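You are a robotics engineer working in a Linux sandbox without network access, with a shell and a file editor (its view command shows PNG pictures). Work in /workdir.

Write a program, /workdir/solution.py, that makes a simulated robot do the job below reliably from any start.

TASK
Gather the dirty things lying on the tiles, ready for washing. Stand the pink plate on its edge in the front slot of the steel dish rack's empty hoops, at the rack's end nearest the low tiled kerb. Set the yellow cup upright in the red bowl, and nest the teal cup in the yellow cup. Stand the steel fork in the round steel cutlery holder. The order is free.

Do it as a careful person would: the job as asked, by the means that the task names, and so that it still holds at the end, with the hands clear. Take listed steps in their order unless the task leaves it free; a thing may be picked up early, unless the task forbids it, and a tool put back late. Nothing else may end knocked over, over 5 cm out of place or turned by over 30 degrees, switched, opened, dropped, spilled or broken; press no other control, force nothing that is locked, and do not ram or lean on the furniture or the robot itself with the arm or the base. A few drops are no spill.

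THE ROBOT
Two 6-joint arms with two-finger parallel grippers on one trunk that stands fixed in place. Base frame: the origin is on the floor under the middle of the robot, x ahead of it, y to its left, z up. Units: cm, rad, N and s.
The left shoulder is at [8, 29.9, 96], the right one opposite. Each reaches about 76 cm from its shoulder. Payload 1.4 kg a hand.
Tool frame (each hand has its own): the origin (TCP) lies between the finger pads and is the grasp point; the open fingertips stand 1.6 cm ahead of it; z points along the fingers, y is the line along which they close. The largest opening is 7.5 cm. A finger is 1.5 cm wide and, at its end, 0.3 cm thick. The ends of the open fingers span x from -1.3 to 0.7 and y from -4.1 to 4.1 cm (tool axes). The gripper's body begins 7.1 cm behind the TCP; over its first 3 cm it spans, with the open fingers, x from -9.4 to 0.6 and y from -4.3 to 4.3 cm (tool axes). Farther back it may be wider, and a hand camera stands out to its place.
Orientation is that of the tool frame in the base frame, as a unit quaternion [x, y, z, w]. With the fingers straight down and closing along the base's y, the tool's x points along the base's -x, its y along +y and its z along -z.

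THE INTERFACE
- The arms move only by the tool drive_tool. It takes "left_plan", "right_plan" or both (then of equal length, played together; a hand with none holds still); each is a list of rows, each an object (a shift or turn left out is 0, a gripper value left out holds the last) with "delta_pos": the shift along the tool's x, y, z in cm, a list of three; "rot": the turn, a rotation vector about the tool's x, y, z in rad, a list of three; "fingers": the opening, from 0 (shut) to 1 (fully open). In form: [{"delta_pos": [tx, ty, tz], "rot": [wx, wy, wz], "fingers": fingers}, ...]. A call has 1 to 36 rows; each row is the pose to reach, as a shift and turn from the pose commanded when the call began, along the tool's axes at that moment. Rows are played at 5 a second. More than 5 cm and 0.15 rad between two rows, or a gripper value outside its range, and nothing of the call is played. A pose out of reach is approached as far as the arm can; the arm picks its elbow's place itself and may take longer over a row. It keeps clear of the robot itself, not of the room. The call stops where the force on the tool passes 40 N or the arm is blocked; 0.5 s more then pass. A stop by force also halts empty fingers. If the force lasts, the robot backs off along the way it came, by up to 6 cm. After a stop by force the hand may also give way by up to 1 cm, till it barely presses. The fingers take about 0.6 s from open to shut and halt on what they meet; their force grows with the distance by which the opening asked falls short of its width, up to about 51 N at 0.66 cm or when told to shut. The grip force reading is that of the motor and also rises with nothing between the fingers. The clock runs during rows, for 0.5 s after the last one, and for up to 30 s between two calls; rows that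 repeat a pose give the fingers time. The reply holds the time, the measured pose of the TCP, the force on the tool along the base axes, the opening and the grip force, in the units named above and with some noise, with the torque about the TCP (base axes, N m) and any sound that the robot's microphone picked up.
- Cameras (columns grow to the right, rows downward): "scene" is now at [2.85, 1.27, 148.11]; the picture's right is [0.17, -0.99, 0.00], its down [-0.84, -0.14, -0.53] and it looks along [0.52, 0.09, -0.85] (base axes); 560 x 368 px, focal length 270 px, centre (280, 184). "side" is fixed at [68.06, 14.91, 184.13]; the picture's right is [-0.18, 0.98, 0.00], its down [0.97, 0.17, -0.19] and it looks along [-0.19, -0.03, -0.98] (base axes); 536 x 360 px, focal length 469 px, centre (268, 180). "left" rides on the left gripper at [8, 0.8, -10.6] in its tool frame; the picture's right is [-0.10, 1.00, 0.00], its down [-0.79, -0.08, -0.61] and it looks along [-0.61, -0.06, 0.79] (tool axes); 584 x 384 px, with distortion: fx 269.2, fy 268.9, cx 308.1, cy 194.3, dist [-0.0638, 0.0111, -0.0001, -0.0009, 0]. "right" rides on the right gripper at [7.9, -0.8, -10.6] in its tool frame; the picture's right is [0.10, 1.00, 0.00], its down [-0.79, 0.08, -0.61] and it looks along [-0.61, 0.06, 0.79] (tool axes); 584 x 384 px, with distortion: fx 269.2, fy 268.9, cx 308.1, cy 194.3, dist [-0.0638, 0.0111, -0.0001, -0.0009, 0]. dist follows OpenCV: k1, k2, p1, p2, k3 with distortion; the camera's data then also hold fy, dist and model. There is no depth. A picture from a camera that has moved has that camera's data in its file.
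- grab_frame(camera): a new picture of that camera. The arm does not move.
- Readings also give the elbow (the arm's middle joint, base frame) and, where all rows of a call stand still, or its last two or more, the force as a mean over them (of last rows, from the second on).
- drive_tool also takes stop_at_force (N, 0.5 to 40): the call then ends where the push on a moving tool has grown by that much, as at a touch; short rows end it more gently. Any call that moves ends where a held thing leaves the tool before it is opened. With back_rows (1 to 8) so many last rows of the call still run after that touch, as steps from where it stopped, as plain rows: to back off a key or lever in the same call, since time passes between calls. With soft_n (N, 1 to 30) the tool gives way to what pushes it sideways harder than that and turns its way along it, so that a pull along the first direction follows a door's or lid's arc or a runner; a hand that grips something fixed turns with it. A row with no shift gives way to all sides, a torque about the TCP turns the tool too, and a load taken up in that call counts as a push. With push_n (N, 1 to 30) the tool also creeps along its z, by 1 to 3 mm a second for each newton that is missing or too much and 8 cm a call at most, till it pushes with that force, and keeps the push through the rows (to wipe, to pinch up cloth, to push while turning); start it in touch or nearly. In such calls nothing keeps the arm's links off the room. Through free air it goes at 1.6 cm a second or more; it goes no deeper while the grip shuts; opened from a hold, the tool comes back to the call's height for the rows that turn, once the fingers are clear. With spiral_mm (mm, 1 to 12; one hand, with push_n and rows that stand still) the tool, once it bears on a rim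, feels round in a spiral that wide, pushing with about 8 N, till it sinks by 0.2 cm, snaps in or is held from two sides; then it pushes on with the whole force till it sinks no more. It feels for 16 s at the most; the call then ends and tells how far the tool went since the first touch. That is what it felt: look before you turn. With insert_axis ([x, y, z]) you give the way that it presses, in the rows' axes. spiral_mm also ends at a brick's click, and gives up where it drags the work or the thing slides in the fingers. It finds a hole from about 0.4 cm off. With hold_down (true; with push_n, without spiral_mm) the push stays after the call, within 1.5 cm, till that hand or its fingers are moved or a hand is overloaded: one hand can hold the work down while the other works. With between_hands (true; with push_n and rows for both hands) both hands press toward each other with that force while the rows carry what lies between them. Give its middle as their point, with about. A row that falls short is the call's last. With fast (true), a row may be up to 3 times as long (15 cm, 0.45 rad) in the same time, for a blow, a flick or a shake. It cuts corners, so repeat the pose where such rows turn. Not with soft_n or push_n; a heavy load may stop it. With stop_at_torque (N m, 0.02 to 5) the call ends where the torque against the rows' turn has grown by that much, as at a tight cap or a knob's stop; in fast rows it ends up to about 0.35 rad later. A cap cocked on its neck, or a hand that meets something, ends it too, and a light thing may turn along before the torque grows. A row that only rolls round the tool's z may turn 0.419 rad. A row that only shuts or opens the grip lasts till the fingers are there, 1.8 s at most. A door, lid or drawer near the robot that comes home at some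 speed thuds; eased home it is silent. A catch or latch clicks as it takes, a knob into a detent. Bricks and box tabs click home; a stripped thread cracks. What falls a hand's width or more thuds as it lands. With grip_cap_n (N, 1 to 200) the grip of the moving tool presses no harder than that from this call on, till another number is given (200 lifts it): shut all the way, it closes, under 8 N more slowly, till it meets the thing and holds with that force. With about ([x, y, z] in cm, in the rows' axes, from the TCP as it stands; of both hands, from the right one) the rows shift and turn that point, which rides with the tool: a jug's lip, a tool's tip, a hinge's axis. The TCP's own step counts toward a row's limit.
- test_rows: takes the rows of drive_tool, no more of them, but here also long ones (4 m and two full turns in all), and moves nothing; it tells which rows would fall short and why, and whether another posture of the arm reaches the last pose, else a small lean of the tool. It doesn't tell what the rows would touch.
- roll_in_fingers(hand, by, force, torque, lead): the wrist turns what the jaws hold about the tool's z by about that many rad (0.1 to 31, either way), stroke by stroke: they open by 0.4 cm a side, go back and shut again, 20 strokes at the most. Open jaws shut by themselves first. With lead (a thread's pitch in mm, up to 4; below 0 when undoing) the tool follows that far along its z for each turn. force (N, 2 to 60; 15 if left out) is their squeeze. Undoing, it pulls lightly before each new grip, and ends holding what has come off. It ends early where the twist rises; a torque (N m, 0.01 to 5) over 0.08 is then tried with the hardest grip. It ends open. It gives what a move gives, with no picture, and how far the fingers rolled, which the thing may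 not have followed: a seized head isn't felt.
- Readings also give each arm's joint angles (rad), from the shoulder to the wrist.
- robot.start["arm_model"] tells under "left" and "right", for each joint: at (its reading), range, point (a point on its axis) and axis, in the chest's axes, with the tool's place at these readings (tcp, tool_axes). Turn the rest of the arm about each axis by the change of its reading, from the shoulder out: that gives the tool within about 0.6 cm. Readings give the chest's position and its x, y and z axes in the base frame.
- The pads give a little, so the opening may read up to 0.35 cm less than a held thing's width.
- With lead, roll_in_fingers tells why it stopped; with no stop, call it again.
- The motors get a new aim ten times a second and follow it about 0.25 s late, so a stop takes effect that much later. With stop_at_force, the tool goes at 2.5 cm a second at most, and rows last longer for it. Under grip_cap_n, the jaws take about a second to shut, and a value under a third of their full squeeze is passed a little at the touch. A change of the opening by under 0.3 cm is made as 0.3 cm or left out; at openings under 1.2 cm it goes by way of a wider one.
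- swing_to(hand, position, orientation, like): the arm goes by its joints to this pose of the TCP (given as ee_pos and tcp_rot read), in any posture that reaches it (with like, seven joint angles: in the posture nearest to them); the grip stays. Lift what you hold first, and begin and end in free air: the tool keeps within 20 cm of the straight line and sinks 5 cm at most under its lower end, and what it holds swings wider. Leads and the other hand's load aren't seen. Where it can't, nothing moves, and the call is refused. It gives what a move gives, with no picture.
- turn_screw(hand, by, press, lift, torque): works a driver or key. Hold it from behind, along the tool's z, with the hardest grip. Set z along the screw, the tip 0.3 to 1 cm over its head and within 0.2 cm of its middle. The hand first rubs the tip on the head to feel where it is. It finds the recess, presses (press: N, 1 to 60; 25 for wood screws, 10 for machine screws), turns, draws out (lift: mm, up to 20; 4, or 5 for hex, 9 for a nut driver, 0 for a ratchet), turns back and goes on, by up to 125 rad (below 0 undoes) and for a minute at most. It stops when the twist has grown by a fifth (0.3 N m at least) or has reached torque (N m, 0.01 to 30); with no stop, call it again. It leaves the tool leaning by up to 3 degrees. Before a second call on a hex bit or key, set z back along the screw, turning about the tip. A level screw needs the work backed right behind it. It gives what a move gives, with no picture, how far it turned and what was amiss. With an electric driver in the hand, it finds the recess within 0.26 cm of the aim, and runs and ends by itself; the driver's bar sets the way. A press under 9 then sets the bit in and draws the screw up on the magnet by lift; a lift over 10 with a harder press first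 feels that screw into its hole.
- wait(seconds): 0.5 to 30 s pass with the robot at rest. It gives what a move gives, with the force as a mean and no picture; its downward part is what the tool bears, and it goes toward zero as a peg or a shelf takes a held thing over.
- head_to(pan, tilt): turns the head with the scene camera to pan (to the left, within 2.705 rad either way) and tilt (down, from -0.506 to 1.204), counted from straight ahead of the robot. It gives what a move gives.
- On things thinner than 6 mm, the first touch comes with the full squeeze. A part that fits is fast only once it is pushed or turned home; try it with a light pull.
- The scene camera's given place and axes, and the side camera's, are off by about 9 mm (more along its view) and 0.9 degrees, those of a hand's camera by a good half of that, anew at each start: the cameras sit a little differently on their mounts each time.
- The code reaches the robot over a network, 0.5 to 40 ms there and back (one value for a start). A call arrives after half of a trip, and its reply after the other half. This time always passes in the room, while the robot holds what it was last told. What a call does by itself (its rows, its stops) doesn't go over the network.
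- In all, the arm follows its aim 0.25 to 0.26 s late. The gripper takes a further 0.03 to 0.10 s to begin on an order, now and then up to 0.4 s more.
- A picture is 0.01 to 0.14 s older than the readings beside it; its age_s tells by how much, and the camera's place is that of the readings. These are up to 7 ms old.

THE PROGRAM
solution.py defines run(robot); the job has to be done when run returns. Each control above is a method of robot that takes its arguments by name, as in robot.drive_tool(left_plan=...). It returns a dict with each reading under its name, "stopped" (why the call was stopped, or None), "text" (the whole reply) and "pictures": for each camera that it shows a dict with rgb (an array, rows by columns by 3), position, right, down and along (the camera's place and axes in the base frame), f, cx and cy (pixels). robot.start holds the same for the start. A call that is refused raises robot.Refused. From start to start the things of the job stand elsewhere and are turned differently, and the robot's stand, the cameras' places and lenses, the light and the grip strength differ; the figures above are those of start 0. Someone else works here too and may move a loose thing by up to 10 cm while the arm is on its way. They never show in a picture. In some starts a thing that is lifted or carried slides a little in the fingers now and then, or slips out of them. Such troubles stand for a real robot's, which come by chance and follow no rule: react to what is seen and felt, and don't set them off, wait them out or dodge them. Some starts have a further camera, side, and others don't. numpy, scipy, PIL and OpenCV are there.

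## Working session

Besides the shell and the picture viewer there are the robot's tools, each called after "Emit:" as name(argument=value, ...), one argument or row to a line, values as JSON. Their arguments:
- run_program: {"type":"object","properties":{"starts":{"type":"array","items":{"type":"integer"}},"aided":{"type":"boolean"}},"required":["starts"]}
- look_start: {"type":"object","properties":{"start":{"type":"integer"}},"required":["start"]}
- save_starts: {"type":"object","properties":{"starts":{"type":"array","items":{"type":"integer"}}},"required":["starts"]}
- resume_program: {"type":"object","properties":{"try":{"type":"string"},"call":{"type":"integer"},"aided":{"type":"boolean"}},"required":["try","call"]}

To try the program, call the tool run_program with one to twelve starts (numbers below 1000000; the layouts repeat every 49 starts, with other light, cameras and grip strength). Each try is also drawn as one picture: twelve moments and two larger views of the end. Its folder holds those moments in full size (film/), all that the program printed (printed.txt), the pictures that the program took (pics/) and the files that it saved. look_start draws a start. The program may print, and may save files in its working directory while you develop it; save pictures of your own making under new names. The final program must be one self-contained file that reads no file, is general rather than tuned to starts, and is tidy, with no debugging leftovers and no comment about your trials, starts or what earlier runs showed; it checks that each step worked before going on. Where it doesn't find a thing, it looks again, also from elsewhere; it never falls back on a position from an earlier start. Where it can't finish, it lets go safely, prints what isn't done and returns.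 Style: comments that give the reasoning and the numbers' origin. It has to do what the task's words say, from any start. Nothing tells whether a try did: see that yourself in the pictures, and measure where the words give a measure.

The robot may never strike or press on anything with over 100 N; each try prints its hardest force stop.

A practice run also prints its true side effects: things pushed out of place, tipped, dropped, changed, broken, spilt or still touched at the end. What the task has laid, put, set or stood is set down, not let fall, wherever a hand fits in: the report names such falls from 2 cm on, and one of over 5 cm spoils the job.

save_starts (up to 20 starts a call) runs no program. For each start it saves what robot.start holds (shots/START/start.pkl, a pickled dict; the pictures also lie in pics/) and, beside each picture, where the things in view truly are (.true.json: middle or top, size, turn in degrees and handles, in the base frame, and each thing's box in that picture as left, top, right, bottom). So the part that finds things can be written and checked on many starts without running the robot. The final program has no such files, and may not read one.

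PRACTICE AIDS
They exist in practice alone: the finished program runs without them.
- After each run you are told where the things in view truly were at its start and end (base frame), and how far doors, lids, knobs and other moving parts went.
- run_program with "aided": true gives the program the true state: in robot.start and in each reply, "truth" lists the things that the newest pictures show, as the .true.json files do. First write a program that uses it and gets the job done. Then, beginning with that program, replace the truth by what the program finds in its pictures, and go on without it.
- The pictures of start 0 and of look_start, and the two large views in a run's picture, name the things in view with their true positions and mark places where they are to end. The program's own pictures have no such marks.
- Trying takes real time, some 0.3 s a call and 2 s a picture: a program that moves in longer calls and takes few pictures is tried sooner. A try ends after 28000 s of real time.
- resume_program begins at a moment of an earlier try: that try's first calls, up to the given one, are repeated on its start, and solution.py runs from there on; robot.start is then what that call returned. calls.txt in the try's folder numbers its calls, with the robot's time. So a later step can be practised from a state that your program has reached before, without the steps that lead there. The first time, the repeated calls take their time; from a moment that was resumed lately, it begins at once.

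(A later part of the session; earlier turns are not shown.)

```bash
cd /workdir; cat src/p3b_steel.py; cat dev/dbg.py; cat dev/lib.py; cat dev/t_v.py
```

```text
# --------------------------------------------------------------------------------------------
# Steel has no colour of its own, so the holder and the fork are found by their shapes.
# --------------------------------------------------------------------------------------------
HOLDER_RIM, HOLDER_TOP, HOLDER_FLOOR = 4.85, 86.5, 75.4


def search_holder(view, dishes):
    """Finds the holder by its rim, a thin bright ring; returns its pose and a score up to 1.

    Only the edges' directions count, not their strength, so dim light does no harm.
    """
    cell = 0.2
    xs, ys = np.arange(COUNTER_EDGE - 3, -11, cell), np.arange(-57, 30, cell)
    points = grid(xs, ys, HOLDER_TOP)
    grey = np.where(np.max([dish.coloured(view) for dish in dishes], 0), np.nan, view.grey)
    plan, sight = view.sample(grey, points), view.pose[:3, 3] - points
    plan[sight[..., 2] < 0.5 * np.linalg.norm(sight, axis=-1)] = np.nan      # too flat a view
    slope = np.nan_to_num(np.stack(np.gradient(cv2.GaussianBlur(plan, (5, 5), 0.8), cell), -1))
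    strength = np.linalg.norm(slope, axis=-1) + 1e-6

    def moved(image, offset):
        move = np.array([[1, 0, -offset[1] / cell], [0, 1, -offset[0] / cell]])
        return cv2.warpAffine(image, move, image.shape[::-1])

    radii = HOLDER_RIM * np.array([0.96, 1, 1.04])           # from close by, a small error in height shows
    scores = np.zeros((len(radii), *plan.shape))
    for way in circle(1, count=32)[:, :2]:
        rising = (slope @ way / strength) ** 15 * strength / (strength + 0.2)
        for score, radius in zip(scores, radii):
            score += 2 * moved(rising, way * (radius - 0.25))
            score -= np.minimum(moved(rising, way * (radius + 0.25)), 0)
    _, i, j = np.unravel_index(scores.argmax(), scores.shape)
    return shift(xs[i], ys[j], TILES), scores.max() / (3 * 32)


# The fork's frame: origin on the tiles under its middle, x toward the tines.
FORK_X = (-9.7, -8.5, -5.0, -1.0, 1.0, 2.0, 3.0, 4.0, 5.0, 6.0, 7.5, 9.7)
FORK_HEIGHT = (0.35, 0.2, 0.5, 1.0, 1.15, 1.0, 0.75, 0.45, 0.2, 0.25, 0.6, 2.0)
FORK_WIDTH = (0.9, 1.0, 0.92, 0.55, 0.46, 0.95, 1.85, 2.45, 2.5, 2.42, 2.36, 2.22)


def fork_points(x, across=0.0):
    """Points at x along the fork; across runs from -1 to 1 between its edges."""
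    x, across = np.broadcast_arrays(x, across)
    y = across * np.interp(x, FORK_X, FORK_WIDTH) / 2
    return np.stack([x, y, np.interp(x, FORK_X, FORK_HEIGHT)], -1)


FORK_POINTS = fork_points(np.linspace(-9.7, 9.7, 40)[:, None], (-1, 1)).reshape(-1, 3)
FORK_SPHERES = np.array([(*point, 1.2) for point in fork_points(np.linspace(-8.7, 8.7, 9))])


def resting(roll):
    """The fork rolled about its length, and pitched so that its middle lies as low as it can."""
    poses = [turn(1, pitch * DEG) @ turn(0, roll) for pitch in np.arange(-8, 8, 0.25)]
    poses = [shift(z=0.2 - carry(pose, FORK_POINTS)[:, 2].min()) @ pose for pose in poses]
    return min(poses, key=lambda pose: pose[2, 3])


FORK_RESTS = [resting(roll * DEG) for roll in (0, 180, 99, -99)]     # face up, face down, on edge
FORK_ODDS = (1, 0.93, 0.88, 0.88)              # weights for their scores: face up is by far the likeliest
FORK_CLUE = 0.25                               # stains that are no fork score up to 0.22


def level(pose):
    """The frame on the tiles under a fork, turned as it is."""
    return shift(*pose[:2, 3], TILES) @ turn(2, math.atan2(pose[1, 0], pose[0, 0]))


def way_up(pose):
    """Which of its rests a fork is in."""
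    return inverse(level(pose)) @ pose


def slides(xs, ys, yaws):
    return np.array([shift(x, y) @ turn(2, yaw) for x, y, yaw in itertools.product(xs, ys, yaws)])


def rust(view):
    """How much each pixel looks like the brown stain on the tines, from 0 to 1."""
    red, green, blue = np.log(view.rgb.astype(np.float32) + 12).transpose(2, 0, 1)
    warm, yellow = red - green, green - blue
    grey = np.hypot(warm, yellow) < 0.2        # the camera's colour cast shows on grey things
    warm, yellow = warm - np.median(warm[grey]), yellow - np.median(yellow[grey])
    return np.clip((warm + yellow / 2 - 0.08) / 0.25, 0, 1) * (yellow > -0.03) * (yellow < 1.5 * warm + 0.05)


def fork_track(view, poses, stations):
    """Pixels of the fork's spine at these x, the steps from there to its edge, and 1 cm outward."""
    points = np.stack([fork_points(stations), fork_points(stations, 1), fork_points(stations + 0.3)])
    points = np.einsum("pij,ksj->kpsi", poses[:, :3, :3], points) + poses[:, None, :3, 3]
    spine, edge, ahead = view.project(points)
    normal = (ahead - spine)[..., ::-1] * (1, -1)
    normal *= np.where(((edge - spine) * normal).sum(-1, keepdims=True) < 0, -1, 1)
    scale = view.focal[0] / np.linalg.norm(points[0] - view.pose[:3, 3], axis=-1, keepdims=True)
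    return spine, edge - spine, normal * scale / (np.linalg.norm(normal, axis=-1, keepdims=True) + 1e-9)


def tine_score(view, stain, poses):
    """How much more stain there is on the tines of a fork at each pose than around them, up to 1."""
    spine, edge, outward = fork_track(view, poses, np.array([3.0, 5.0, 5.8, 6.6, 7.4, 8.2, 9.0, 10.7]))
    inside = np.nan_to_num([lookup(stain, spine + k * edge) for k in np.linspace(-0.8, 0.8, 6)]).mean(0)
    beside = np.nan_to_num([lookup(stain, spine + k * (edge + 0.5 * outward)) for k in (-1, 1)]).mean(0)
    return inside[:, 1:-1].mean(1) - 0.6 * beside[:, 1:-1].mean(1) - 0.4 * inside[:, [0, -1]].mean(1)


def handle_score(view, poses):
    """How clearly the handle shows at each pose, up to 1.

    It mirrors its surroundings, so piece by piece each edge is a step up or down. A piece has to
    be longer than the tiles' dots, and a dark one must not be a tile joint or the counter's edge.
    """
    spine, edge, outward = fork_track(view, poses, np.arange(-9.3, 3.5, 0.4))
    steps = np.nan_to_num([lookup(view.grey, spine + k * 0.4 * edge)
                           - lookup(view.grey, spine + k * (edge + 0.35 * outward)) for k in (-1, 1)])
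    steps = np.stack([steps[..., :-2], steps[..., 1:-1], steps[..., 2:]])
    behind = view.on_level(spine[:, 1:-1], TILES).reshape(*steps.shape[2:], 3)
    off_lines = np.min([np.abs(behind[..., axis] - place) for axis, place, _, _ in TILE_JOINTS]
                       + [behind[..., 0] - COUNTER_EDGE], 0) > 0.4
    contrast = np.maximum(np.maximum(steps.min(0), -steps.max(0) * off_lines), 0)
    return np.tanh(contrast.min(0) / 0.15).mean(1)


def best_fork(view, stain, poses):
    tines = tine_score(view, stain, poses)
    likely = np.argsort(tines)[-1500:]
    score = np.sqrt(np.maximum(tines[likely], 0)) * handle_score(view, poses[likely])
    return poses[likely[score.argmax()]], score.max()


def search_fork(view, others, rest):
    """Tries every brown patch on the tiles, but on no other thing, as the tines of a fork resting so."""
    view = copy.copy(view)
    for thing in others:
        if thing.pose is not None:
            view.grey = np.where(convex_mask(view, carry(thing.pose, thing.points * 1.08)), np.nan, view.grey)
    size = 1 + 2 * round(0.3 * view.focal[0] / (view.pose[2, 3] - TILES))      # bridges the tines' gaps
    stain = cv2.morphologyEx(rust(view) * ~np.isnan(view.grey), cv2.MORPH_CLOSE, np.ones((size, size)))
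    count, _, stats, middles = cv2.connectedComponentsWithStats((stain > 0.4).astype(np.uint8))
    five = np.arange(-2, 3)
    turns = slides([0], [0], np.arange(0, 360, 1.5) * DEG)[:, None] @ slides((-1, 0, 1), five / 4, [0])
    moves = slides(five / 5, five / 10, five / 80)
    fits, tines = [(None, 0.0)], carry(rest, fork_points(6.5))
    for k in range(1, count):
        spot = view.on_level(middles[k], TILES + tines[2])[0]
        sight = view.pose[:3, 3] - spot
        area = stats[k, cv2.CC_STAT_AREA] * sight @ sight / view.focal[0] ** 2
        # The kerb is brown too, and a flat view foreshortens the handle too much.
        if 0.5 < area < 40 and on_counter(spot + (3, 0, 0)) and spot[1] < 23 and unit(sight)[2] > 0.5:
            poses = shift(*spot) @ turns @ shift(*-tines) @ rest
            pose, score = best_fork(view, stain, poses.reshape(-1, 4, 4))
            for _ in range(3):
                pose, score = best_fork(view, stain, level(pose) @ moves @ rest)
            fits.append((pose, score))
    return max(fits, key=lambda fit: fit[1])


def fork_edges(step):
    """Points on the fork's edges, moved along them by step: 70 on tines and ends, then the two sides."""
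    slits = np.outer((1, -1), (0.17, 0.41, 0.76)).ravel()
    return np.vstack([*fork_points(np.linspace(5.3, 9.5, 10)[:, None] + step, slits),
                      fork_points(-9.9, np.linspace(-0.5, 0.5, 4) + step),
                      fork_points(5.0, np.array([-0.65, -0.5, -0.08, 0.08, 0.5, 0.65]) + step),
                      *fork_points(np.arange(-9.4, 9.6, 0.3)[:, None] + step, (-1, 1))])


def fit_fork(view, pose, rest):
    """Lays a fork that rests so, and is within 2.5 cm of the pose, on the edges in a hand picture.

    Returns its pose and a score: 0.3 to 0.7 for the fork, about 0.2 for bare tiles.
    """
    cell, eye, edges = 0.08, view.pose[:3, 3], np.array([fork_edges(0), fork_edges(0.05)])
    points = grid(*(np.arange(-14, 14, cell) + middle for middle in pose[:2, 3]), TILES + 0.7)
    slopes = np.gradient(cv2.GaussianBlur(view.sample(view.grey, points), (5, 5), 0.8))
    # Squared as a complex number, a slope is the same whether the steel is brighter or darker.
    field = np.nan_to_num(slopes[0] + 1j * slopes[1]).T ** 2
    field = (np.dstack([field.real, field.imag]) / (np.abs(field)[..., None] + 0.04 ** 2)).astype(np.float32)

    def scores(field, places):
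        poses = places @ rest
        rays = edges[:, None] @ poses[:, :3, :3].transpose(0, 2, 1) + poses[:, None, :3, 3] - eye
        at, ahead = (eye - points[0, 0] + rays * (points[0, 0, 2] - eye[2]) / rays[..., 2:])[..., :2] / cell
        ways = np.exp(2j * np.angle((ahead - at) @ (1, 1j)))
        _, aside, above = carry(inverse(poses[len(poses) // 2]), eye)
        ways[:, :70] *= above ** 2 / (aside ** 2 + above ** 2)       # from the side the tines coincide
        return -(np.nan_to_num(lookup(field, at)) @ (1, -1j) * ways).real.mean(1)

    places = level(pose) @ slides(np.linspace(-2.2, 2.2, 5), np.linspace(-2.4, 2.4, 25), np.linspace(-0.3, 0.3, 21))
    moves = slides(np.linspace(-0.75, 0.75, 11), np.linspace(-0.1, 0.1, 5), np.linspace(-0.014, 0.014, 5))
    fits = []
    for place in places[np.argsort(scores(cv2.GaussianBlur(field, (0, 0), 1.2), places))[-4:]]:
        for _ in range(2):
            score = scores(field, place @ moves)
            place = place @ moves[score.argmax()]
        fits.append((place @ rest, score.max()))
    return max(fits, key=lambda fit: fit[1])


# ---- experiment helpers ----
import pickle, time, traceback
np.set_printoptions(precision=2,suppress=True,linewidth=170)
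_log=open('log.txt','w'); _views=[]
def log(*a): print(*a,file=_log,flush=True)
_print=print
def print(*a,**k):
    _print(*a,**k)
    if 'file' not in k: log('PRINT',*a)
def desc(P):
    return f"{P[:3,3]} z-axis {P[:3,2]} tilt {math.degrees(math.acos(max(-1,min(1,P[2,2])))):.1f}"
def _save(name,v,T,gap,place):
    d=dict(v.__dict__); d.pop('grey'); d.pop('hsv')
    with open('views.pkl','ab') as f: pickle.dump((name,d,T,gap,{t.name:t.pose for t in place.things},[(a.thing and a.thing.name,a.held,a.tool()) for a in place.arms]),f)
    _views.append(name); return len(_views)-1
_look=Arm.look
def _look2(self):
    v=_look(self); k=_save(self.name,v,self.tool(),self.gap,self.place); log('  look',k,self.name,'sd %.2f'%self.unsureness(self.q)); return v
Arm.look=_look2
_ov=Workplace.overview
def _ov2(self):
    v=_ov(self); log('  overview',_save('scene',v,None,None,self)); return v
Workplace.overview=_ov2
def _notes(r): return [l for l in r['text'].split('\n') if any(w in l.lower() for w in('reach','sound','heard','thud','micro','left the'))] or ''
_play=Arm.play
def _play2(self,path,*a,**k):
    goal=self.tool(path[-1]); n=len(path)
    try: _play(self,path,*a,**k)
    finally:
        r=self.place.reading; T=self.tool()
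        log(f"   t={r['t']:.1f} {self.name} {n} rows at",T[:3,3],'err',T[:3,3]-goal[:3,3],'%.1f deg'%(apart(T,goal)[1]/DEG),'F',np.array(r[self.name+'_force']),'gap',self.gap,r[self.name+'_grasp_force'],'slack %.2f'%slack(self.q),r['stopped'] or '',_notes(r))
Arm.play=_play2
_fing=Arm.fingers
def _fing2(self,gap,**k):
    _fing(self,gap,**k); r=self.place.reading; log(f"   t={r['t']:.1f} fingers",gap,'->',self.gap,r[self.name+'_grasp_force'],self.tool()[:3,3],'F',np.array(r[self.name+'_force']),r['stopped'] or '',_notes(r))
Arm.fingers=_fing2
def _wrap(cls,name,after=None):
    f=getattr(cls,name)
    def g(self,*a,**k):
        t0=time.process_time(); log(f'>{name}',*[getattr(x,'name','') for x in a])
        try: r=f(self,*a,**k)
        except Trouble as t: log(f'!{name}:',t); raise
        if after: after(self,r,*a)
        if time.process_time()-t0>3: log(f'<{name} cpu {time.process_time()-t0:.0f}s')
        return r
    setattr(cls,name,g)
def _sv(self,r):
    for t in self.things: log('    ',t.name,None if t.pose is None else (t.pose[:3,3].round(1).tolist(),round(math.atan2(t.pose[1,0],t.pose[0,0])/DEG),round(math.acos(min(1,t.pose[2,2]))/DEG)),'PLACED' if t in self.placed else '')
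_wrap(Workplace,'survey',_sv); _wrap(Arm,'back_out')
for _n in 'look_at move_fork sweep_fork slide move_cup draw_plate tip_up set_yellow nest_teal rack_plate stand_fork reach_for lift let_go recover'.split(): _wrap(Job,_n)
_wrap(Job,'refit',lambda s,r,v,t:log('     ->',t.pose[:3,3],round(math.atan2(t.pose[1,0],t.pose[0,0])/DEG)))
_wrap(Job,'look_in_hand',lambda s,r,a:log('     held',untwist(a.held)[:3],a.held[:3,2],a.held[:3,0]))
_run=run
_last={}
_NAMES=('pink plate','red bowl','yellow cup','teal cup','fork','steel spoon holder')
def tlog(job,*names,r=None):
    r=r or job.robot.grab_frame(camera='side')
    for t in r.get('truth',[]):
        if t['name'] in (names or _NAMES) and 'centre' in t:
            c=carry(job.base,t['centre']); key=(*np.round(c*2),t.get('tilt'))
            if names or _last.get(t['name'])!=key:
                _last[t['name']]=key
                est=''
                for a in job.arms:
                    if a.thing and a.thing.name==t['name']:
                        P=a.tool()@a.held; est=f'  IN HAND est-true {carry(P,getattr(a.thing,"middle",(0,0,1.1)))-c} est tilt {math.acos(P[2,2])/DEG:.0f}'
                log('      TRUE',t['name'],c,'tilt',t.get('tilt'),'yaw %.0f'%(t.get('yaw',0)+math.atan2(job.base[1,0],job.base[0,0])/DEG),t.get('foot_top_z'),est)
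_init=Workplace.__init__
class _Spy:
    def __init__(s,robot,job): s.r=robot; s.job=job
    def __getattr__(s,n): return getattr(s.r,n)
    def grab_frame(s,camera):
        r=s.r.grab_frame(camera=camera)
        if s.job.base is not None and camera!='side': tlog(s.job,r=r)
        return r
def _init2(self,robot): _init(self,_Spy(robot,self))
Workplace.__init__=_init2
def run(robot):
    try: _run(robot)
    except BaseException: log(traceback.format_exc()); raise
_route=Arm.route
def _route2(self,start,end,obstacles,gap=None,**k):
    r=_route(self,start,end,obstacles,gap,**k)
    if r is None:
        p=self.place; robot,reading=p.robot,p.reading
        p.robot=None; p.reading={k:v for k,v in reading.items() if k!='pictures'}
        d=dict(name=self.name,start=start,end=end,obstacles=obstacles,gap=gap,base=p.base,reading=p.reading,errors=self.errors,shy=self.shyness,thing=self.thing and self.thing.name,held=self.held,poses={t.name:t.pose for t in p.things})
        with open('noway.pkl','ab') as f: pickle.dump(d,f)
        p.robot,p.reading=robot,reading
        log('NOWAY start',self.gaps(start,obstacles,gap).round(1),'end',self.gaps(end,obstacles,gap).round(1))
    return r
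Arm.route=_route2
import sys,pickle,glob,json,time,os
sys.path.insert(0,'/workdir/dev')
for f in sorted(glob.glob('/workdir/'+os.environ.get('SRC','src')+'/p[0-9]*.py')): exec(compile(open(f).read(),f,'exec'))
np.set_printoptions(precision=2,suppress=True,linewidth=170)
def load(i):
    s=pickle.load(open(f'/workdir/shots/{i}/start.pkl','rb'))
    T={}
    for f in glob.glob(f'/workdir/shots/{i}/pics/*.true.json'):
        for t in json.load(open(f))['things']: T[t['name']]=t
    return s,T
def trueroom(T):
    t=T['left front plate slot']; return inverse(shift(t['top'][0],t['top'][1])@turn(2,math.radians(t['yaw']+90)))
_C=None
def regview(i,cam='scene'):
    global _C
    if _C is None: _C=pickle.load(open('/workdir/dev/cams.pkl','rb'))
    s,T=load(i); c=_C[(i,cam)]; G=shift(*c.t); G[:3,:3]=c.R
    return View(s['pictures'][cam]).at(G)
def views(run):
    out=[]; f=open((glob.glob(f'/workdir/runs/{run}/views.pkl')+glob.glob(f'/workdir/runs/{run}*/views.pkl'))[0],'rb')
    while True:
        try: L=pickle.load(f)
        except EOFError: return out
        for n,d,T,g,*more in (L if isinstance(L,list) else [L]):
            v=View.__new__(View); v.__dict__=d; v.toolpose=T; v.gap=g; v.cam=n; v.more=more
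            v.grey=np.log(cv2.cvtColor(v.rgb,cv2.COLOR_RGB2GRAY).astype(np.float32)+12); v.hsv=cv2.split(cv2.cvtColor(v.rgb.astype(np.float32),cv2.COLOR_RGB2HSV)); out.append(v)
def mk():
    return dict(plate=Round("pink plate", PLATE_RINGS, (-55, -10), 0.24),bowl=Round("red bowl", BOWL_RINGS, (-10, 22), 0.45),yellow=Round("yellow cup", CUP_RINGS, (26, 65), 0.42),teal=Round("teal cup", CUP_RINGS, (160, 205), 0.28))
def overlay(v,items,text=''):
    im=v.rgb.copy()
    for th,P in items:
        if th.hues:
            cs,_=cv2.findContours(th.coloured(v),cv2.RETR_LIST,cv2.CHAIN_APPROX_NONE); cv2.drawContours(im,cs,-1,(0,0,255),1)
        if P is not None:
            cs,_=cv2.findContours(convex_mask(v,carry(P,th.points)),cv2.RETR_LIST,cv2.CHAIN_APPROX_NONE); cv2.drawContours(im,cs,-1,(0,255,0),1)
    cv2.putText(im,text,(5,15),0,.5,(255,255,0),1); return im
def sheet(ims,cols=3,out='/workdir/m0.png',size=(584,384)):
    ims=[cv2.resize(i,size) if i.shape[1::-1]!=size else i for i in ims]
    while len(ims)%cols: ims.append(ims[0]*0)
    cv2.imwrite(out,np.vstack([np.hstack(ims[k:k+cols]) for k in range(0,len(ims),cols)])[...,::-1])
from lib import *
def allthings():
    T=mk(); T['holder']=Round("cutlery holder",HOLDER_RINGS); T['fork']=Thing('fork',FORK_POINTS); T['fork'].hues=None
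    return {t.name:t for t in T.values()}
def show(run,ks,cols=3,marks=True):
    V=views(run); TH=allthings(); ims=[]
    for k in ks:
        v=V[k]; im=v.rgb.copy()
        if marks:
            P=dict(v.more[0])
            for n,h,T in v.more[1]:
                if n: P[n]=T@h
            for n,p in P.items():
                if p is not None:
                    cs,_=cv2.findContours(convex_mask(v,carry(p,TH[n].points)),cv2.RETR_LIST,cv2.CHAIN_APPROX_NONE); cv2.drawContours(im,cs,-1,(0,255,0),1)
        cv2.putText(im,f'{k} {v.cam}',(5,15),0,.5,(255,255,0),1); ims.append(im)
    sheet(ims,cols)
if __name__=='__main__': show(sys.argv[1],[int(a) for a in sys.argv[2:]],3 if len(sys.argv)>6 else 2)
```

```bash
cd /workdir; ls runs/037_start210; wc runs/037_start210/log.txt; cut -c1-220 runs/037_start210/log.txt | grep -v -E "^\s*(drive|glide)" | head -150
```

```text
calls.txt
film
film.png
log.txt
pics
printed.txt
solution.py
views.pkl
  536  5987 32784 runs/037_start210/log.txt
   t=4.0 right 5 rows at [-39.21 -50.04  93.84] err [-0.19 -0.01 -0.5 ] 0.9 deg F [-3.6  0.5 -3.7] gap 7.49 0.0 slack 0.27  
>survey
   t=6.7 left 11 rows at [-66.84  29.18 102.39] err [ 0.05 -0.02  0.07] 0.8 deg F [2.2 3.5 2.2] gap 7.49 0.0 slack 0.08  
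      TRUE pink plate [-26.83   5.58  76.7 ] tilt 0 yaw -96 [75.0, 78.5] 
      TRUE yellow cup [-28.95 -11.95  79.  ] tilt 0 yaw 98 [75.0, 83.0] 
      TRUE teal cup [-38.35 -11.8   79.  ] tilt 0 yaw 90 [75.0, 83.0] 
      TRUE fork [-47.22 -33.15  76.1 ] tilt 0 yaw 34 [75.0, 77.2] 
      TRUE steel spoon holder [-30.54 -25.08  80.8 ] tilt 0 yaw -15 [75.0, 86.5] 
      TRUE red bowl [-51.8    3.79  78.2 ] tilt 0 yaw 92 [75.0, 81.5] 
  overview 0
     red bowl ([-51.8, 4.4, 75.0], -2, 0) 
     teal cup ([-38.4, -11.3, 75.0], -4, 0) 
     yellow cup ([-28.9, -11.6, 75.0], 19, 0) 
     pink plate ([-27.0, 5.8, 75.0], 1, 0) 
     cutlery holder ([-30.6, -24.6, 75.0], 0, 0) 
     fork ([-48.0, -32.5, 75.0], 32, 0) 
>set_yellow
   t=13.2 left 24 rows at [-37.76 -10.14  90.71] err [0.29 0.69 0.29] 1.1 deg F [-4.7  3.  -2. ] gap 7.49 0.1 slack 0.23  
  look 1 left sd 0.28
   t=17.1 left 14 rows at [-40.51  -5.37  87.37] err [ 0.15 -0.23 -0.57] 0.9 deg F [ 5.7 -1.4 -0.2] gap 7.49 0.1 slack 0.77  
  look 2 left sd 0.49
   t=22.1 left 21 rows at [-44.97   2.83  89.53] err [-0.25 -0.1  -0.35] 0.6 deg F [-3.3 -1.9 -2. ] gap 7.49 0.1 slack 0.72  
  look 3 left sd 0.24
>reach_for left yellow cup 
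   t=26.7 left 20 rows at [-30.52  -8.49  88.64] err [0.27 0.16 0.94] 1.2 deg F [-8.9  4.2 -1.2] gap 4.01 0.0 slack 0.52  
  look 4 left sd 0.24
>refit  yellow cup
     -> [-29.28 -11.68  75.35] 18
   t=27.9 left 3 rows at [-31.    -8.81  86.05] err [ 0.19 -0.06  0.3 ] 0.6 deg F [-2.5  2.1  0.7] gap 4.01 0.0 slack 0.55  
   t=28.7 left 1 rows at [-31.09  -8.8   85.86] err [ 0.1  -0.05  0.11] 0.3 deg F [ 5.  -1.2  2.1] gap 4.01 0.1 slack 0.55  
   t=29.9 left 3 rows at [-31.31  -8.79  82.68] err [-0.12 -0.04  0.13] 0.2 deg F [0.8 0.1 2.3] gap 4.01 0.0 slack 0.59  
   t=32.9 fingers 0 -> 0.43 28.4 [-31.31  -8.76  82.53] F [-3.4  1.3  1.3]  
>lift left yellow cup 
   t=34.4 left 5 rows at [-31.65  -8.69  85.98] err [-0.34  0.07 -1.55] 2.1 deg F [ 0.4  0.1 -1.7] gap 0.43 28.7 slack 0.53  
   t=39.2 left 18 rows at [-48.63   6.19  92.1 ] err [0.19 0.01 0.41] 1.0 deg F [ 4.3 -0.4  1. ] gap 0.43 28.6 slack 0.68  
>look_in_hand left
      TRUE yellow cup [-51.3    3.49  88.4 ] tilt 2 yaw 9 [84.2, 92.6]   IN HAND est-true [-0.3   0.92  0.48] est tilt 1
  look 5 left sd 0.21
     held [ 2.37 -3.09  6.79] [-0.35 -0.03 -0.94] [-0.91 -0.25  0.34]
>refit  red bowl
     -> [-51.79   4.67  75.24] -2
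   t=41.4 left 7 rows at [-49.     6.31  85.07] err [-0.02 -0.07  0.22] 0.8 deg F [ 3.8 -1.7  1.1] gap 0.43 28.5 slack 0.65  
   t=42.2 left 1 rows at [-49.06   6.4   84.75] err [-0.08  0.02 -0.1 ] 0.3 deg F [-1.3 -0.2 -0.3] gap 0.43 28.2 slack 0.64  
   t=43.3 left 3 rows at [-48.71   6.26  83.49] err [ 0.28 -0.12  0.44] 0.5 deg F [0.4 0.8 5.1] gap 0.43 28.2 slack 0.62  
>let_go left 
   t=44.9 fingers 2.5 -> 2.54 0.1 [-48.62   6.3   83.58] F [0.4 0.2 0.2]  
>back_out
   t=46.4 left 5 rows at [-50.16   8.21  88.23] err [-0.59 -0.01 -0.95] 1.6 deg F [-2.3 -1.9 -2.3] gap 2.54 0.1 slack 0.71  
   t=47.1 left 1 rows at [-49.41   8.27  89.22] err [0.16 0.06 0.04] 0.2 deg F [ 3.1 -0.9  0. ] gap 2.54 0.1 slack 0.74  
>survey
   t=52.0 left 21 rows at [-65.9   28.77 101.89] err [ 0.28 -0.07 -0.18] 1.2 deg F [-1.8 -3.6 -4.4] gap 2.54 0.1 slack 0.09  
      TRUE yellow cup [-51.4    3.49  80.  ] tilt 0 yaw 8 [76.0, 84.0] 
  overview 6
     red bowl ([-51.9, 4.3, 75.2], -2, 0) 
     teal cup ([-38.4, -11.3, 75.0], -4, 0) 
     yellow cup ([-51.2, 4.3, 76.0], 4, 0) PLACED
     pink plate ([-27.0, 5.8, 75.0], 2, 0) 
     cutlery holder ([-30.6, -24.6, 75.0], 0, 0) 
     fork ([-47.9, -32.5, 75.0], 32, 0) 
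>nest_teal
>reach_for left teal cup 
   t=59.7 left 28 rows at [-41.71 -10.27  87.91] err [ 0.01 -0.12  0.21] 0.2 deg F [-2.6  2.7 -0.6] gap 4.03 0.0 slack 0.64  
  look 7 left sd 0.16
>refit  teal cup
     -> [-38.34 -11.04  75.4 ] -5
   t=60.7 left 2 rows at [-41.49 -10.06  85.87] err [ 0.15 -0.2   0.07] 0.7 deg F [ 0.4 -0.3  1.5] gap 4.03 0.0 slack 0.69  
   t=61.5 left 1 rows at [-41.62  -9.99  85.7 ] err [ 0.02 -0.12 -0.09] 0.4 deg F [ 1. -1.  1.] gap 4.03 0.0 slack 0.69  
   t=62.6 left 3 rows at [-41.59  -9.88  82.66] err [ 0.06 -0.02  0.07] 0.2 deg F [0.8 0.1 2.5] gap 4.03 0.1 slack 0.69  
   t=65.9 fingers 0 -> 0.43 28.1 [-41.69  -9.88  82.46] F [-2.   0.6  1.7]  
>lift left teal cup 
   t=67.4 left 5 rows at [-42.1   -9.55  86.49] err [-0.42  0.33 -0.96] 1.8 deg F [-0.5 -0.2 -2.1] gap 0.46 27.8 slack 0.64  
   t=71.0 left 14 rows at [-52.98   1.17  94.59] err [-0.05 -0.13  0.34] 1.0 deg F [ 1.7 -2.3  1.3] gap 0.46 28.1 slack 0.67  
>look_in_hand left
      TRUE teal cup [-50.99   3.1   91.  ] tilt 1 yaw 165 [87.0, 95.1]   IN HAND est-true [-0.18  1.07  0.41] est tilt 1
  look 8 left sd 0.17
     held [2.03 3.18 6.89] [-0.32  0.03 -0.95] [ 0.26  0.96 -0.06]
>refit  yellow cup
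     -> [-51.54   4.32  76.39] 5
   t=72.0 left 2 rows at [-53.35   1.71  92.41] err [0.11 0.18 0.13] 0.6 deg F [-1.1  1.9 -0.9] gap 0.46 28.3 slack 0.73  
   t=72.8 left 1 rows at [-53.39   1.57  92.27] err [ 0.07  0.03 -0.01] 0.1 deg F [0.2 1.4 0.8] gap 0.46 27.8 slack 0.73  
   t=74.5 left 6 rows at [-53.37   1.43  87.93] err [ 0.09 -0.1   0.25] 0.2 deg F [ 0.6 -0.2  3.8] gap 0.46 28.1 slack 0.58  
>let_go left 
   t=75.7 fingers 2.5 -> 2.54 0.1 [-53.44   1.47  87.72] F [ 1.4 -1.2  1.4]  
>back_out
   t=77.2 left 5 rows at [-55.36   2.21  92.85] err [-0.18 -0.09 -0.55] 0.6 deg F [-1.4  1.8 -2.1] gap 2.54 0.1 slack 0.66  
>survey
   t=80.9 left 16 rows at [-66.05  28.73 102.13] err [ 0.03 -0.14  0.07] 0.4 deg F [ 0.7 -3.1 -3.6] gap 2.54 0.0 slack 0.08  
      TRUE teal cup [-51.3    3.59  84.5 ] tilt 2 yaw 165 [80.3, 88.6] 
  overview 9
     red bowl ([-52.0, 4.3, 75.2], -2, 0) 
     teal cup ([-50.9, 4.3, 80.5], -1, 0) PLACED
     yellow cup ([-52.0, 4.3, 76.0], 0, 0) PLACED
     pink plate ([-27.0, 5.8, 75.0], 2, 0) 
     cutlery holder ([-30.6, -24.6, 75.0], 0, 0) 
     fork ([-47.9, -32.5, 75.0], 32, 0) 
>rack_plate
>draw_plate  
>slide pink plate 
   t=88.5 left 24 rows at [-27.01   6.17  85.14] err [0.03 0.37 0.54] 0.8 deg F [-11.1   2.7  -0.2] gap 0.0 23.2 slack 0.40  
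  look 10 left sd 0.17
>refit  pink plate
     -> [-26.65   5.98  75.14] 2
   t=90.3 left 6 rows at [-26.52   5.82  79.72] err [0.53 0.03 0.62] 0.9 deg F [ 1.3 -0.1  1.8] gap 0.0 23.2 slack 0.47  
   t=91.0 left 1 rows at [-26.99   5.7   78.85] err [ 0.05 -0.09 -0.25] 0.4 deg F [ 1.1 -0.4  2.5] gap 0.0 23.3 slack 0.48  
   t=92.0 left 2 rows at [-26.99   5.76  77.96] err [ 0.05 -0.03  0.37] 0.2 deg F [-2.3  0.   1.7] gap 0.0 23.1 slack 0.49  
   t=95.5 left 15 rows at [-33.    14.64  77.32] err [ 0.45 -0.27 -0.28] 0.6 deg F [ 0.1 -0.2  3.5] gap 0.0 23.2 slack 0.66  
   t=97.7 left 8 rows at [-34.52  15.12  82.39] err [-1.07  0.21 -1.21] 2.8 deg F [ 1.7 -0.3 -1.5] gap 0.0 23.5 slack 0.65  
>survey
   t=103.0 left 24 rows at [-66.09  29.09 102.12] err [-0.05  0.21  0.07] 1.2 deg F [1.9 3.6 3.7] gap 0.0 23.3 slack 0.09  
      TRUE pink plate [-38.99  15.59  77.9 ] tilt 12 yaw -46 [73.8, 81.9] 
  overview 11
>look_at  
   t=106.8 left 15 rows at [-40.43  18.25  93.55] err [-0.31 -0.1   0.13] 1.0 deg F [ 0.5  1.  -0.4] gap 0.0 22.8 slack 0.35  
  look 12 left sd 0.15
   t=111.7 left 15 rows at [-65.53  29.45 102.07] err [0.54 0.53 0.01] 1.4 deg F [2.7 0.8 0.6] gap 0.0 22.9 slack 0.10  
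     red bowl ([-52.1, 4.2, 75.2], -2, 0) 
     teal cup ([-50.9, 4.4, 80.5], -2, 0) PLACED
     yellow cup ([-52.1, 4.2, 76.0], 0, 0) PLACED
     pink plate ([-38.2, 16.6, 82.9], 179, 171) 
     cutlery holder ([-30.6, -24.6, 75.0], 0, 0) 
     fork ([-47.9, -32.5, 75.0], 32, 0) 
>rack_plate
>draw_plate  
>slide pink plate 
!rack_plate: no arm can take the pink plate and bring it to its place
PRINT pink plate: no arm can take the pink plate and bring it to its place
>recover
>let_go left 
   t=113.0 fingers 2.5 -> 2.5 0.2 [-65.61  29.35 102.09] F [0.1 0.6 0.1]  
>survey
  overview 13
>look_at  
   t=116.7 left 15 rows at [-40.33  18.74  93.66] err [-0.2   0.38  0.24] 1.1 deg F [-6.1 -1.1 -2.2] gap 2.5 0.1 slack 0.34  
  look 14 left sd 0.13
   t=121.5 left 15 rows at [-65.57  29.13 101.81] err [ 0.49  0.16 -0.25] 1.1 deg F [1.5 2.  2.7] gap 2.5 0.1 slack 0.10  
     red bowl ([-52.1, 4.2, 75.2], -2, 0) 
     teal cup ([-50.9, 4.4, 80.5], -1, 0) PLACED
     yellow cup ([-52.1, 4.2, 76.0], 0, 0) PLACED
     pink plate ([-38.9, 15.8, 76.3], 89, 9) 
     cutlery holder ([-30.6, -24.6, 75.0], 0, 0) 
     fork ([-47.9, -32.5, 75.0], 32, 0) 
>rack_plate
   t=127.2 left 24 rows at [-37.8  -10.41  90.77] err [0.25 0.42 0.35] 1.2 deg F [-4.7  2.8 -0.4] gap 2.5 0.0 slack 0.27  
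  look 15 left sd 0.12
   t=128.5 left 3 rows at [-34.23  -5.52  90.41] err [-0.01 -0.34 -0.01] 0.4 deg F [-1.7 -0.6 -1.2] gap 2.5 0.1 slack 0.25  
  look 16 left sd 0.10
>reach_for left pink plate 
   t=132.9 left 18 rows at [-48.93  26.72  84.63] err [0.08 0.27 0.23] 1.0 deg F [ 1.5  2.6 -0.5] gap 3.0 0.1 slack 0.47  
  look 17 left sd 0.25
>refit  pink plate
```

```bash
cd /workdir; cut -c1-170 runs/037_start210/log.txt | sed -n 150,330p
```

```text
>refit  pink plate
     -> [-40.18  15.87  76.38] 91
   t=134.3 left 4 rows at [-49.68  24.77  81.08] err [ 0.05  0.04 -0.13] 1.0 deg F [0.7 0.6 1.6] gap 3.0 0.1 slack 0.51  
   t=135.5 left 7 rows at [-48.53  23.44  79.99] err [-2.11  1.93  1.16] 0.3 deg F [-0.3  1.   0.4] gap 3.0 0.1 slack 0.48  ["left hand out of reach, approached as far as
!rack_plate: the left arm is held off the robot's own body
PRINT pink plate: the left arm is held off the robot's own body
>recover
>back_out
   t=137.0 left 5 rows at [-52.11  27.08  83.12] err [ 0.26 -0.05  0.38] 1.2 deg F [ 1.2 -4.3  0.3] gap 3.0 0.0 slack 0.47  
>survey
   t=140.0 left 12 rows at [-65.93  29.27 101.62] err [ 0.11  0.27 -0.45] 1.4 deg F [-0.9 -0.3 -4.1] gap 3.0 0.0 slack 0.09  
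  overview 18
>look_at  
   t=143.7 left 15 rows at [-40.35  18.48  93.7 ] err [-0.22  0.13  0.28] 1.3 deg F [-2.8  0.1 -0.9] gap 3.0 0.1 slack 0.34  
  look 19 left sd 0.11
   t=148.8 left 15 rows at [-65.56  29.63 101.77] err [ 0.47  0.62 -0.32] 1.3 deg F [ 1.1 -0.3 -0.2] gap 3.0 0.1 slack 0.11  
     red bowl ([-52.1, 4.2, 75.2], -2, 0) 
     teal cup ([-50.8, 4.5, 80.5], 0, 0) PLACED
     yellow cup ([-52.1, 4.2, 76.0], 0, 0) PLACED
     pink plate ([-38.9, 15.8, 76.3], -134, 9) 
     cutlery holder ([-30.6, -24.6, 75.0], 0, 0) 
     fork ([-47.9, -32.5, 75.0], 33, 0) 
>stand_fork
>reach_for left fork 
   t=158.2 left 36 rows at [-46.5  -31.56  83.84] err [0.06 0.   0.16] 0.5 deg F [-4.2 13.7 -0.2] gap 3.0 0.1 slack 0.30  
  look 20 left sd 0.14
>refit  fork
     -> [-47.59 -32.46  74.99] 33
   t=160.0 left 5 rows at [-49.07 -33.43  79.32] err [-0.01  0.    0.04] 1.0 deg F [-2.2  5.6  0.7] gap 3.0 0.2 slack 0.29  
   t=161.5 left 5 rows at [-49.06 -33.42  76.79] err [0.   0.01 0.72] 0.9 deg F [-3.9 10.4  2.5] gap 3.0 0.0 slack 0.29  
   t=163.7 fingers 0 -> 0.74 42.1 [-48.88 -33.58  76.76] F [-1.4  3.6  3.1]  
>lift left fork 
   t=165.2 left 5 rows at [-49.17 -33.12  79.38] err [-0.29  0.46 -2.38] 1.8 deg F [ 1.2 -0.1 -2.9] gap 0.74 42.3 slack 0.25  
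   t=170.1 left 20 rows at [-30.54 -25.42 102.07] err [-0.11  0.15  1.66] 1.7 deg F [-2.7  2.1  0.8] gap 0.74 42.5 slack 0.59  
      TRUE fork [-30.43 -26.08 100.1 ] tilt 78 yaw 99 [90.4, 109.9]   IN HAND est-true [-0.06  0.49  0.13] est tilt 77
  overview 21
   t=171.6 left 3 rows at [-30.42 -25.53  98.83] err [ 0.01  0.05 -0.08] 0.7 deg F [-0.4 -0.6  2.3] gap 0.74 42.2 slack 0.61  
   t=173.9 left 9 rows at [-30.34 -25.51  88.92] err [0.09 0.06 0.01] 0.5 deg F [-0.5 -0.4  1.5] gap 0.74 42.1 slack 0.71  
   t=175.3 left 4 rows at [-30.24 -25.7   86.49] err [ 0.19 -0.13  0.38] 0.7 deg F [1.3 0.  1.1] gap 0.74 42.4 slack 0.73  
>let_go left 
   t=176.4 fingers 2.44 -> 2.45 0.0 [-30.22 -25.71  86.54] F [1.6 0.6 2.2]  
>back_out
   t=177.9 left 5 rows at [-31.15 -20.44  87.64] err [ 0.05 -0.12 -1.36] 0.8 deg F [ 4.5 -3.5 -2.1] gap 2.45 0.2 slack 0.69  
   t=178.9 left 2 rows at [-31.38 -20.25  88.88] err [-0.18  0.07 -0.12] 0.4 deg F [ 2.4 -2.7 -2.2] gap 2.45 0.1 slack 0.68  
   t=185.5 left 30 rows at [-65.63  29.4  101.71] err [ 0.35  0.43 -0.38] 1.2 deg F [0.2 2.6 1.5] gap 2.45 0.0 slack 0.09  
      TRUE fork [-29.91 -26.87  83.4 ] tilt 59 yaw 100 [74.4, 92.3] 
  overview 22
>look_at  
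   t=189.8 right 18 rows at [-37.42 -22.61 102.04] err [ 0.13 -0.26  0.86] 1.4 deg F [-5.3 -5.9 -5. ] gap 7.49 0.0 slack 0.23  
  look 23 right sd 0.28
   t=195.4 right 23 rows at [-47.   -14.23  96.68] err [ 0.01 -0.12 -0.76] 1.4 deg F [3.1 3.6 1.5] gap 7.49 0.0 slack 0.73  
  look 24 right sd 0.20
   t=200.7 right 22 rows at [-34.82 -33.47 104.28] err [-0.2   0.1   0.34] 1.1 deg F [-2.1 -0.3 -1.4] gap 7.49 0.1 slack 0.18  
  look 25 right sd 0.19
!stand_fork: the fork has fallen beside the holder
PRINT fork: the fork has fallen beside the holder
>recover
>let_go left 
   t=203.4 fingers 4.95 -> 4.94 0.0 [-65.61  29.38 101.68] F [ 0.3  0.3 -1.4]  
>survey
   t=212.0 right 32 rows at [-65.89 -67.95 102.03] err [ 0.    0.21 -0.02] 0.3 deg F [ 1.9 -1.8  3.2] gap 7.49 0.1 slack 0.08  
  overview 26
>look_at  
   t=221.1 right 31 rows at [-34.63 -36.22 104.28] err [-0.05  0.07  0.11] 0.3 deg F [-7.3 -4.  -5.3] gap 7.49 0.1 slack 0.21  
  look 27 right sd 0.16
>look_at  
   t=231.5 right 30 rows at [-66.03 -68.13 102.01] err [ 0.05  0.07 -0.11] 0.3 deg F [ 1.5 -1.6  3.5] gap 7.49 0.1 slack 0.09  
   t=235.4 left 17 rows at [-37.37  11.39  93.72] err [-0.33  0.19  0.3 ] 1.2 deg F [-3.2 -0.3 -0.9] gap 4.94 0.0 slack 0.31  
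  look 28 left sd 0.09
>look_at  
   t=242.9 left 22 rows at [-34.35   7.6   92.93] err [ 0.12  0.01 -0.49] 1.6 deg F [ 4.5 -0.5  0.6] gap 4.94 0.1 slack 0.28  
  look 29 left sd 0.09
>look_at  
   t=251.2 left 25 rows at [-49.13 -20.25  93.76] err [ 0.36 -0.08  0.34] 1.6 deg F [-3.6  4.9 -0.7] gap 4.94 0.0 slack 0.24  
  look 30 left sd 0.10
>look_at  
   t=259.1 left 14 rows at [-34.05  12.01  93.2 ] err [ 0.45 -0.14 -0.22] 0.8 deg F [-0.8 -0.7 -0.3] gap 4.94 0.1 slack 0.30  
  look 31 left sd 0.08
>look_at  
   t=268.6 left 17 rows at [-37.71   9.78  93.86] err [-0.25 -0.06  0.44] 1.2 deg F [-4.4 -0.7 -2. ] gap 4.94 0.0 slack 0.32  
  look 32 left sd 0.08
>look_at  
   t=277.1 left 8 rows at [-46.71  18.2   93.78] err [ 0.15 -0.02 -0.15] 1.1 deg F [ 1.5 -1.4  2. ] gap 4.94 0.0 slack 0.69  
  look 33 left sd 0.10
>look_at  
   t=284.9 left 8 rows at [-52.6    8.59  98.93] err [-0.1   0.1  -0.08] 0.7 deg F [-3.5  1.4 -1.5] gap 4.94 0.0 slack 0.22  
  look 34 left sd 0.09
>look_at  
   t=296.8 left 17 rows at [-34.66   7.3   93.62] err [-0.19 -0.29  0.2 ] 0.8 deg F [-5.  -1.2 -1.4] gap 4.94 0.1 slack 0.26  
  look 35 left sd 0.08
>look_at  
   t=313.9 left 33 rows at [-34.58  12.15  93.42] err [-0.07 -0.   -0.  ] 0.2 deg F [ 0.5  0.2 -0.3] gap 4.94 0.0 slack 0.30  
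  look 36 left sd 0.07
>look_at  
   t=331.7 left 33 rows at [-34.56   7.51  93.2 ] err [-0.09 -0.08 -0.22] 0.5 deg F [-0.4 -0.2  0.7] gap 4.94 0.1 slack 0.25  
  look 37 left sd 0.07
>look_at  
   t=348.8 left 34 rows at [-27.1    7.16  93.53] err [ 0.07 -0.05  0.11] 0.2 deg F [-8.2  2.1 -2.2] gap 4.94 0.1 slack 0.18  
  look 38 left sd 0.08
>look_at  
   t=364.3 left 14 rows at [-46.64  18.15  93.73] err [ 0.22 -0.08 -0.2 ] 1.5 deg F [3.9 0.6 1.4] gap 4.94 0.2 slack 0.68  
  look 39 left sd 0.09
>look_at  
   t=382.0 left 18 rows at [-66.25  28.61 101.64] err [-0.37 -0.35 -0.45] 0.8 deg F [ 0.3 -3.5 -2.1] gap 4.94 0.1 slack 0.10  
   t=389.0 right 29 rows at [-46.76 -11.08  93.66] err [ 0.38 -0.4   0.59] 0.8 deg F [-4.3 -6.4 -1.5] gap 7.49 0.0 slack 0.82  
  look 40 right sd 0.16
>look_at  
   t=411.5 right 32 rows at [-65.92 -67.87 101.56] err [ 0.43  0.19 -0.49] 1.0 deg F [-1.2  5.  -3.2] gap 7.49 0.1 slack 0.10  
   t=415.2 left 16 rows at [-37.68  10.16  93.65] err [-0.22  0.31  0.23] 0.5 deg F [-8.  -0.7 -1.9] gap 4.94 0.1 slack 0.30  
  look 41 left sd 0.06
>look_at  
   t=430.9 left 15 rows at [-65.36  29.29 101.88] err [ 0.53  0.33 -0.2 ] 0.6 deg F [2.  4.9 2.6] gap 4.94 0.0 slack 0.10  
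   t=435.9 right 19 rows at [-47.11 -38.96  98.94] err [-0.17 -0.12  0.22] 0.7 deg F [-4.3 -1.2 -3.3] gap 7.49 0.1 slack 0.71  
  look 42 right sd 0.17
>look_at  
   t=457.7 right 18 rows at [-65.61 -67.97 101.91] err [ 0.69  0.08 -0.15] 1.0 deg F [-1.2  3.7 -3.9] gap 7.49 0.1 slack 0.10  
   t=462.6 left 22 rows at [-36.33  11.94  93.59] err [-0.4  -0.14  0.17] 0.9 deg F [-7.6  1.  -2.2] gap 4.94 0.1 slack 0.33  
  look 43 left sd 0.06
>look_at  
   t=488.0 left 28 rows at [-34.35   7.59  93.49] err [0.12 0.01 0.07] 0.1 deg F [-0.9  0.1 -1.7] gap 4.94 0.0 slack 0.26  
  look 44 left sd 0.07
   t=505.9 left 15 rows at [-66.01  29.11 102.18] err [-0.13  0.14  0.1 ] 0.7 deg F [2.2 2.4 0.7] gap 4.94 0.1 slack 0.08  
     red bowl ([-52.1, 4.2, 75.2], -2, 0) 
     teal cup ([-50.8, 4.4, 80.5], 1, 0) PLACED
     yellow cup ([-52.1, 4.2, 76.0], 0, 0) PLACED
     pink plate ([-38.9, 15.8, 76.3], -134, 9) 
     cutlery holder ([-30.6, -24.6, 75.0], 0, 0) 
     fork ([-44.8, -3.0, 76.2], 96, 99) 
<survey cpu 174s
>stand_fork
>reach_for left fork 
   t=513.7 left 27 rows at [-43.57  -2.83  83.62] err [0.17 0.05 0.01] 0.3 deg F [-3.5  4.5  1.7] gap 2.26 0.0 slack 0.56  
  look 45 left sd 0.10
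>refit  fork
     -> [-44.11  -0.79  76.25] 95
   t=515.3 left 4 rows at [-43.21  -2.71  79.33] err [-0.16 -0.02  0.12] 0.1 deg F [-0.3 -0.2  1.7] gap 2.26 0.0 slack 0.69  
   t=516.8 left 5 rows at [-42.94  -2.85  76.7 ] err [ 0.12 -0.15  0.69] 0.4 deg F [-3.3  0.7  6.9] gap 2.26 0.9 slack 0.77  
   t=518.5 fingers 0 -> 0.0 42.6 [-43.05  -2.79  76.72] F [-1.8 -1.4  7.1]  
!stand_fork: the fingers missed the fork
PRINT fork: the fingers missed the fork
>recover
>let_go left 
   t=520.1 fingers 2.5 -> 2.5 0.0 [-42.78  -2.86  76.88] F [-0.3  0.2  0.5]  
>back_out
   t=521.9 left 6 rows at [-43.26  -4.12  80.64] err [-0.32  0.84 -1.85] 2.2 deg F [-1.1  0.6 -1.6] gap 2.5 0.1 slack 0.59  
   t=522.8 left 2 rows at [-42.97  -5.19  82.53] err [-0.03 -0.23  0.03] 0.4 deg F [-1.   1.6 -1.2] gap 2.5 0.0 slack 0.56  
>survey
   t=529.7 left 27 rows at [-65.82  29.04 102.04] err [ 0.05  0.09 -0.05] 0.2 deg F [2.3 3.4 2.9] gap 2.5 0.0 slack 0.09  
  overview 46
>look_at  
   t=534.7 left 20 rows at [-46.78   3.11  99.11] err [-0.21  0.09  0.1 ] 1.0 deg F [-5.2  1.5 -3.2] gap 2.5 0.1 slack 0.20  
  look 47 left sd 0.07
>look_at  
   t=537.7 left 11 rows at [-46.56 -19.86  93.37] err [ 0.22  0.12 -0.05] 0.7 deg F [-5.1  7.1 -2.3] gap 2.5 0.1 slack 0.28  
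  look 48 left sd 0.08
>look_at  
   t=542.0 left 17 rows at [-55.01  14.1   97.42] err [ 0.54 -0.17  0.3 ] 1.5 deg F [2.8 1.8 2.5] gap 2.5 0.1 slack 0.33  
  look 49 left sd 0.08
>look_at  
   t=547.0 left 12 rows at [-27.24   7.45  93.87] err [-0.07  0.24  0.45] 1.4 deg F [-10.2   2.1  -3.1] gap 2.5 0.0 slack 0.20  
  look 50 left sd 0.07
>look_at  
   t=557.8 left 29 rows at [-65.93  28.84 102.14] err [-0.05 -0.12  0.06] 0.3 deg F [1.1 1.9 1.4] gap 2.5 0.2 slack 0.09  
   t=566.9 right 36 rows at [-34.34 -36.04  97.01] err [-0.36 -0.5  -0.1 ] 0.9 deg F [0.6 0.5 0.2] gap 7.49 0.0 slack 0.49  
  look 51 right sd 0.12
   t=579.8 right 33 rows at [-66.31 -67.55 101.83] err [ 0.01  0.5  -0.24] 0.9 deg F [-2.1  3.7 -4.2] gap 7.49 0.1 slack 0.09  
     red bowl ([-52.1, 4.2, 75.2], -2, 0) 
     teal cup ([-50.8, 4.4, 80.5], 0, 0) PLACED
     yellow cup ([-52.1, 4.2, 76.0], 0, 0) PLACED
     pink plate ([-38.9, 15.8, 76.3], -134, 9) 
     cutlery holder ([-30.6, -24.6, 75.0], 0, 0) 
     fork ([-39.5, 7.6, 76.2], -154, 99) 
<survey cpu 13s
>stand_fork
>move_fork   
>sweep_fork 
>slide fork 
!stand_fork: no arm can take the fork and bring it to its place
PRINT fork: no arm can take the fork and bring it to its place
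>recover
>survey
```

```bash
cd /workdir/dev; python3 t_v.py 037_start210 10 11 12 22 25 29
```

```text
(no output)
```

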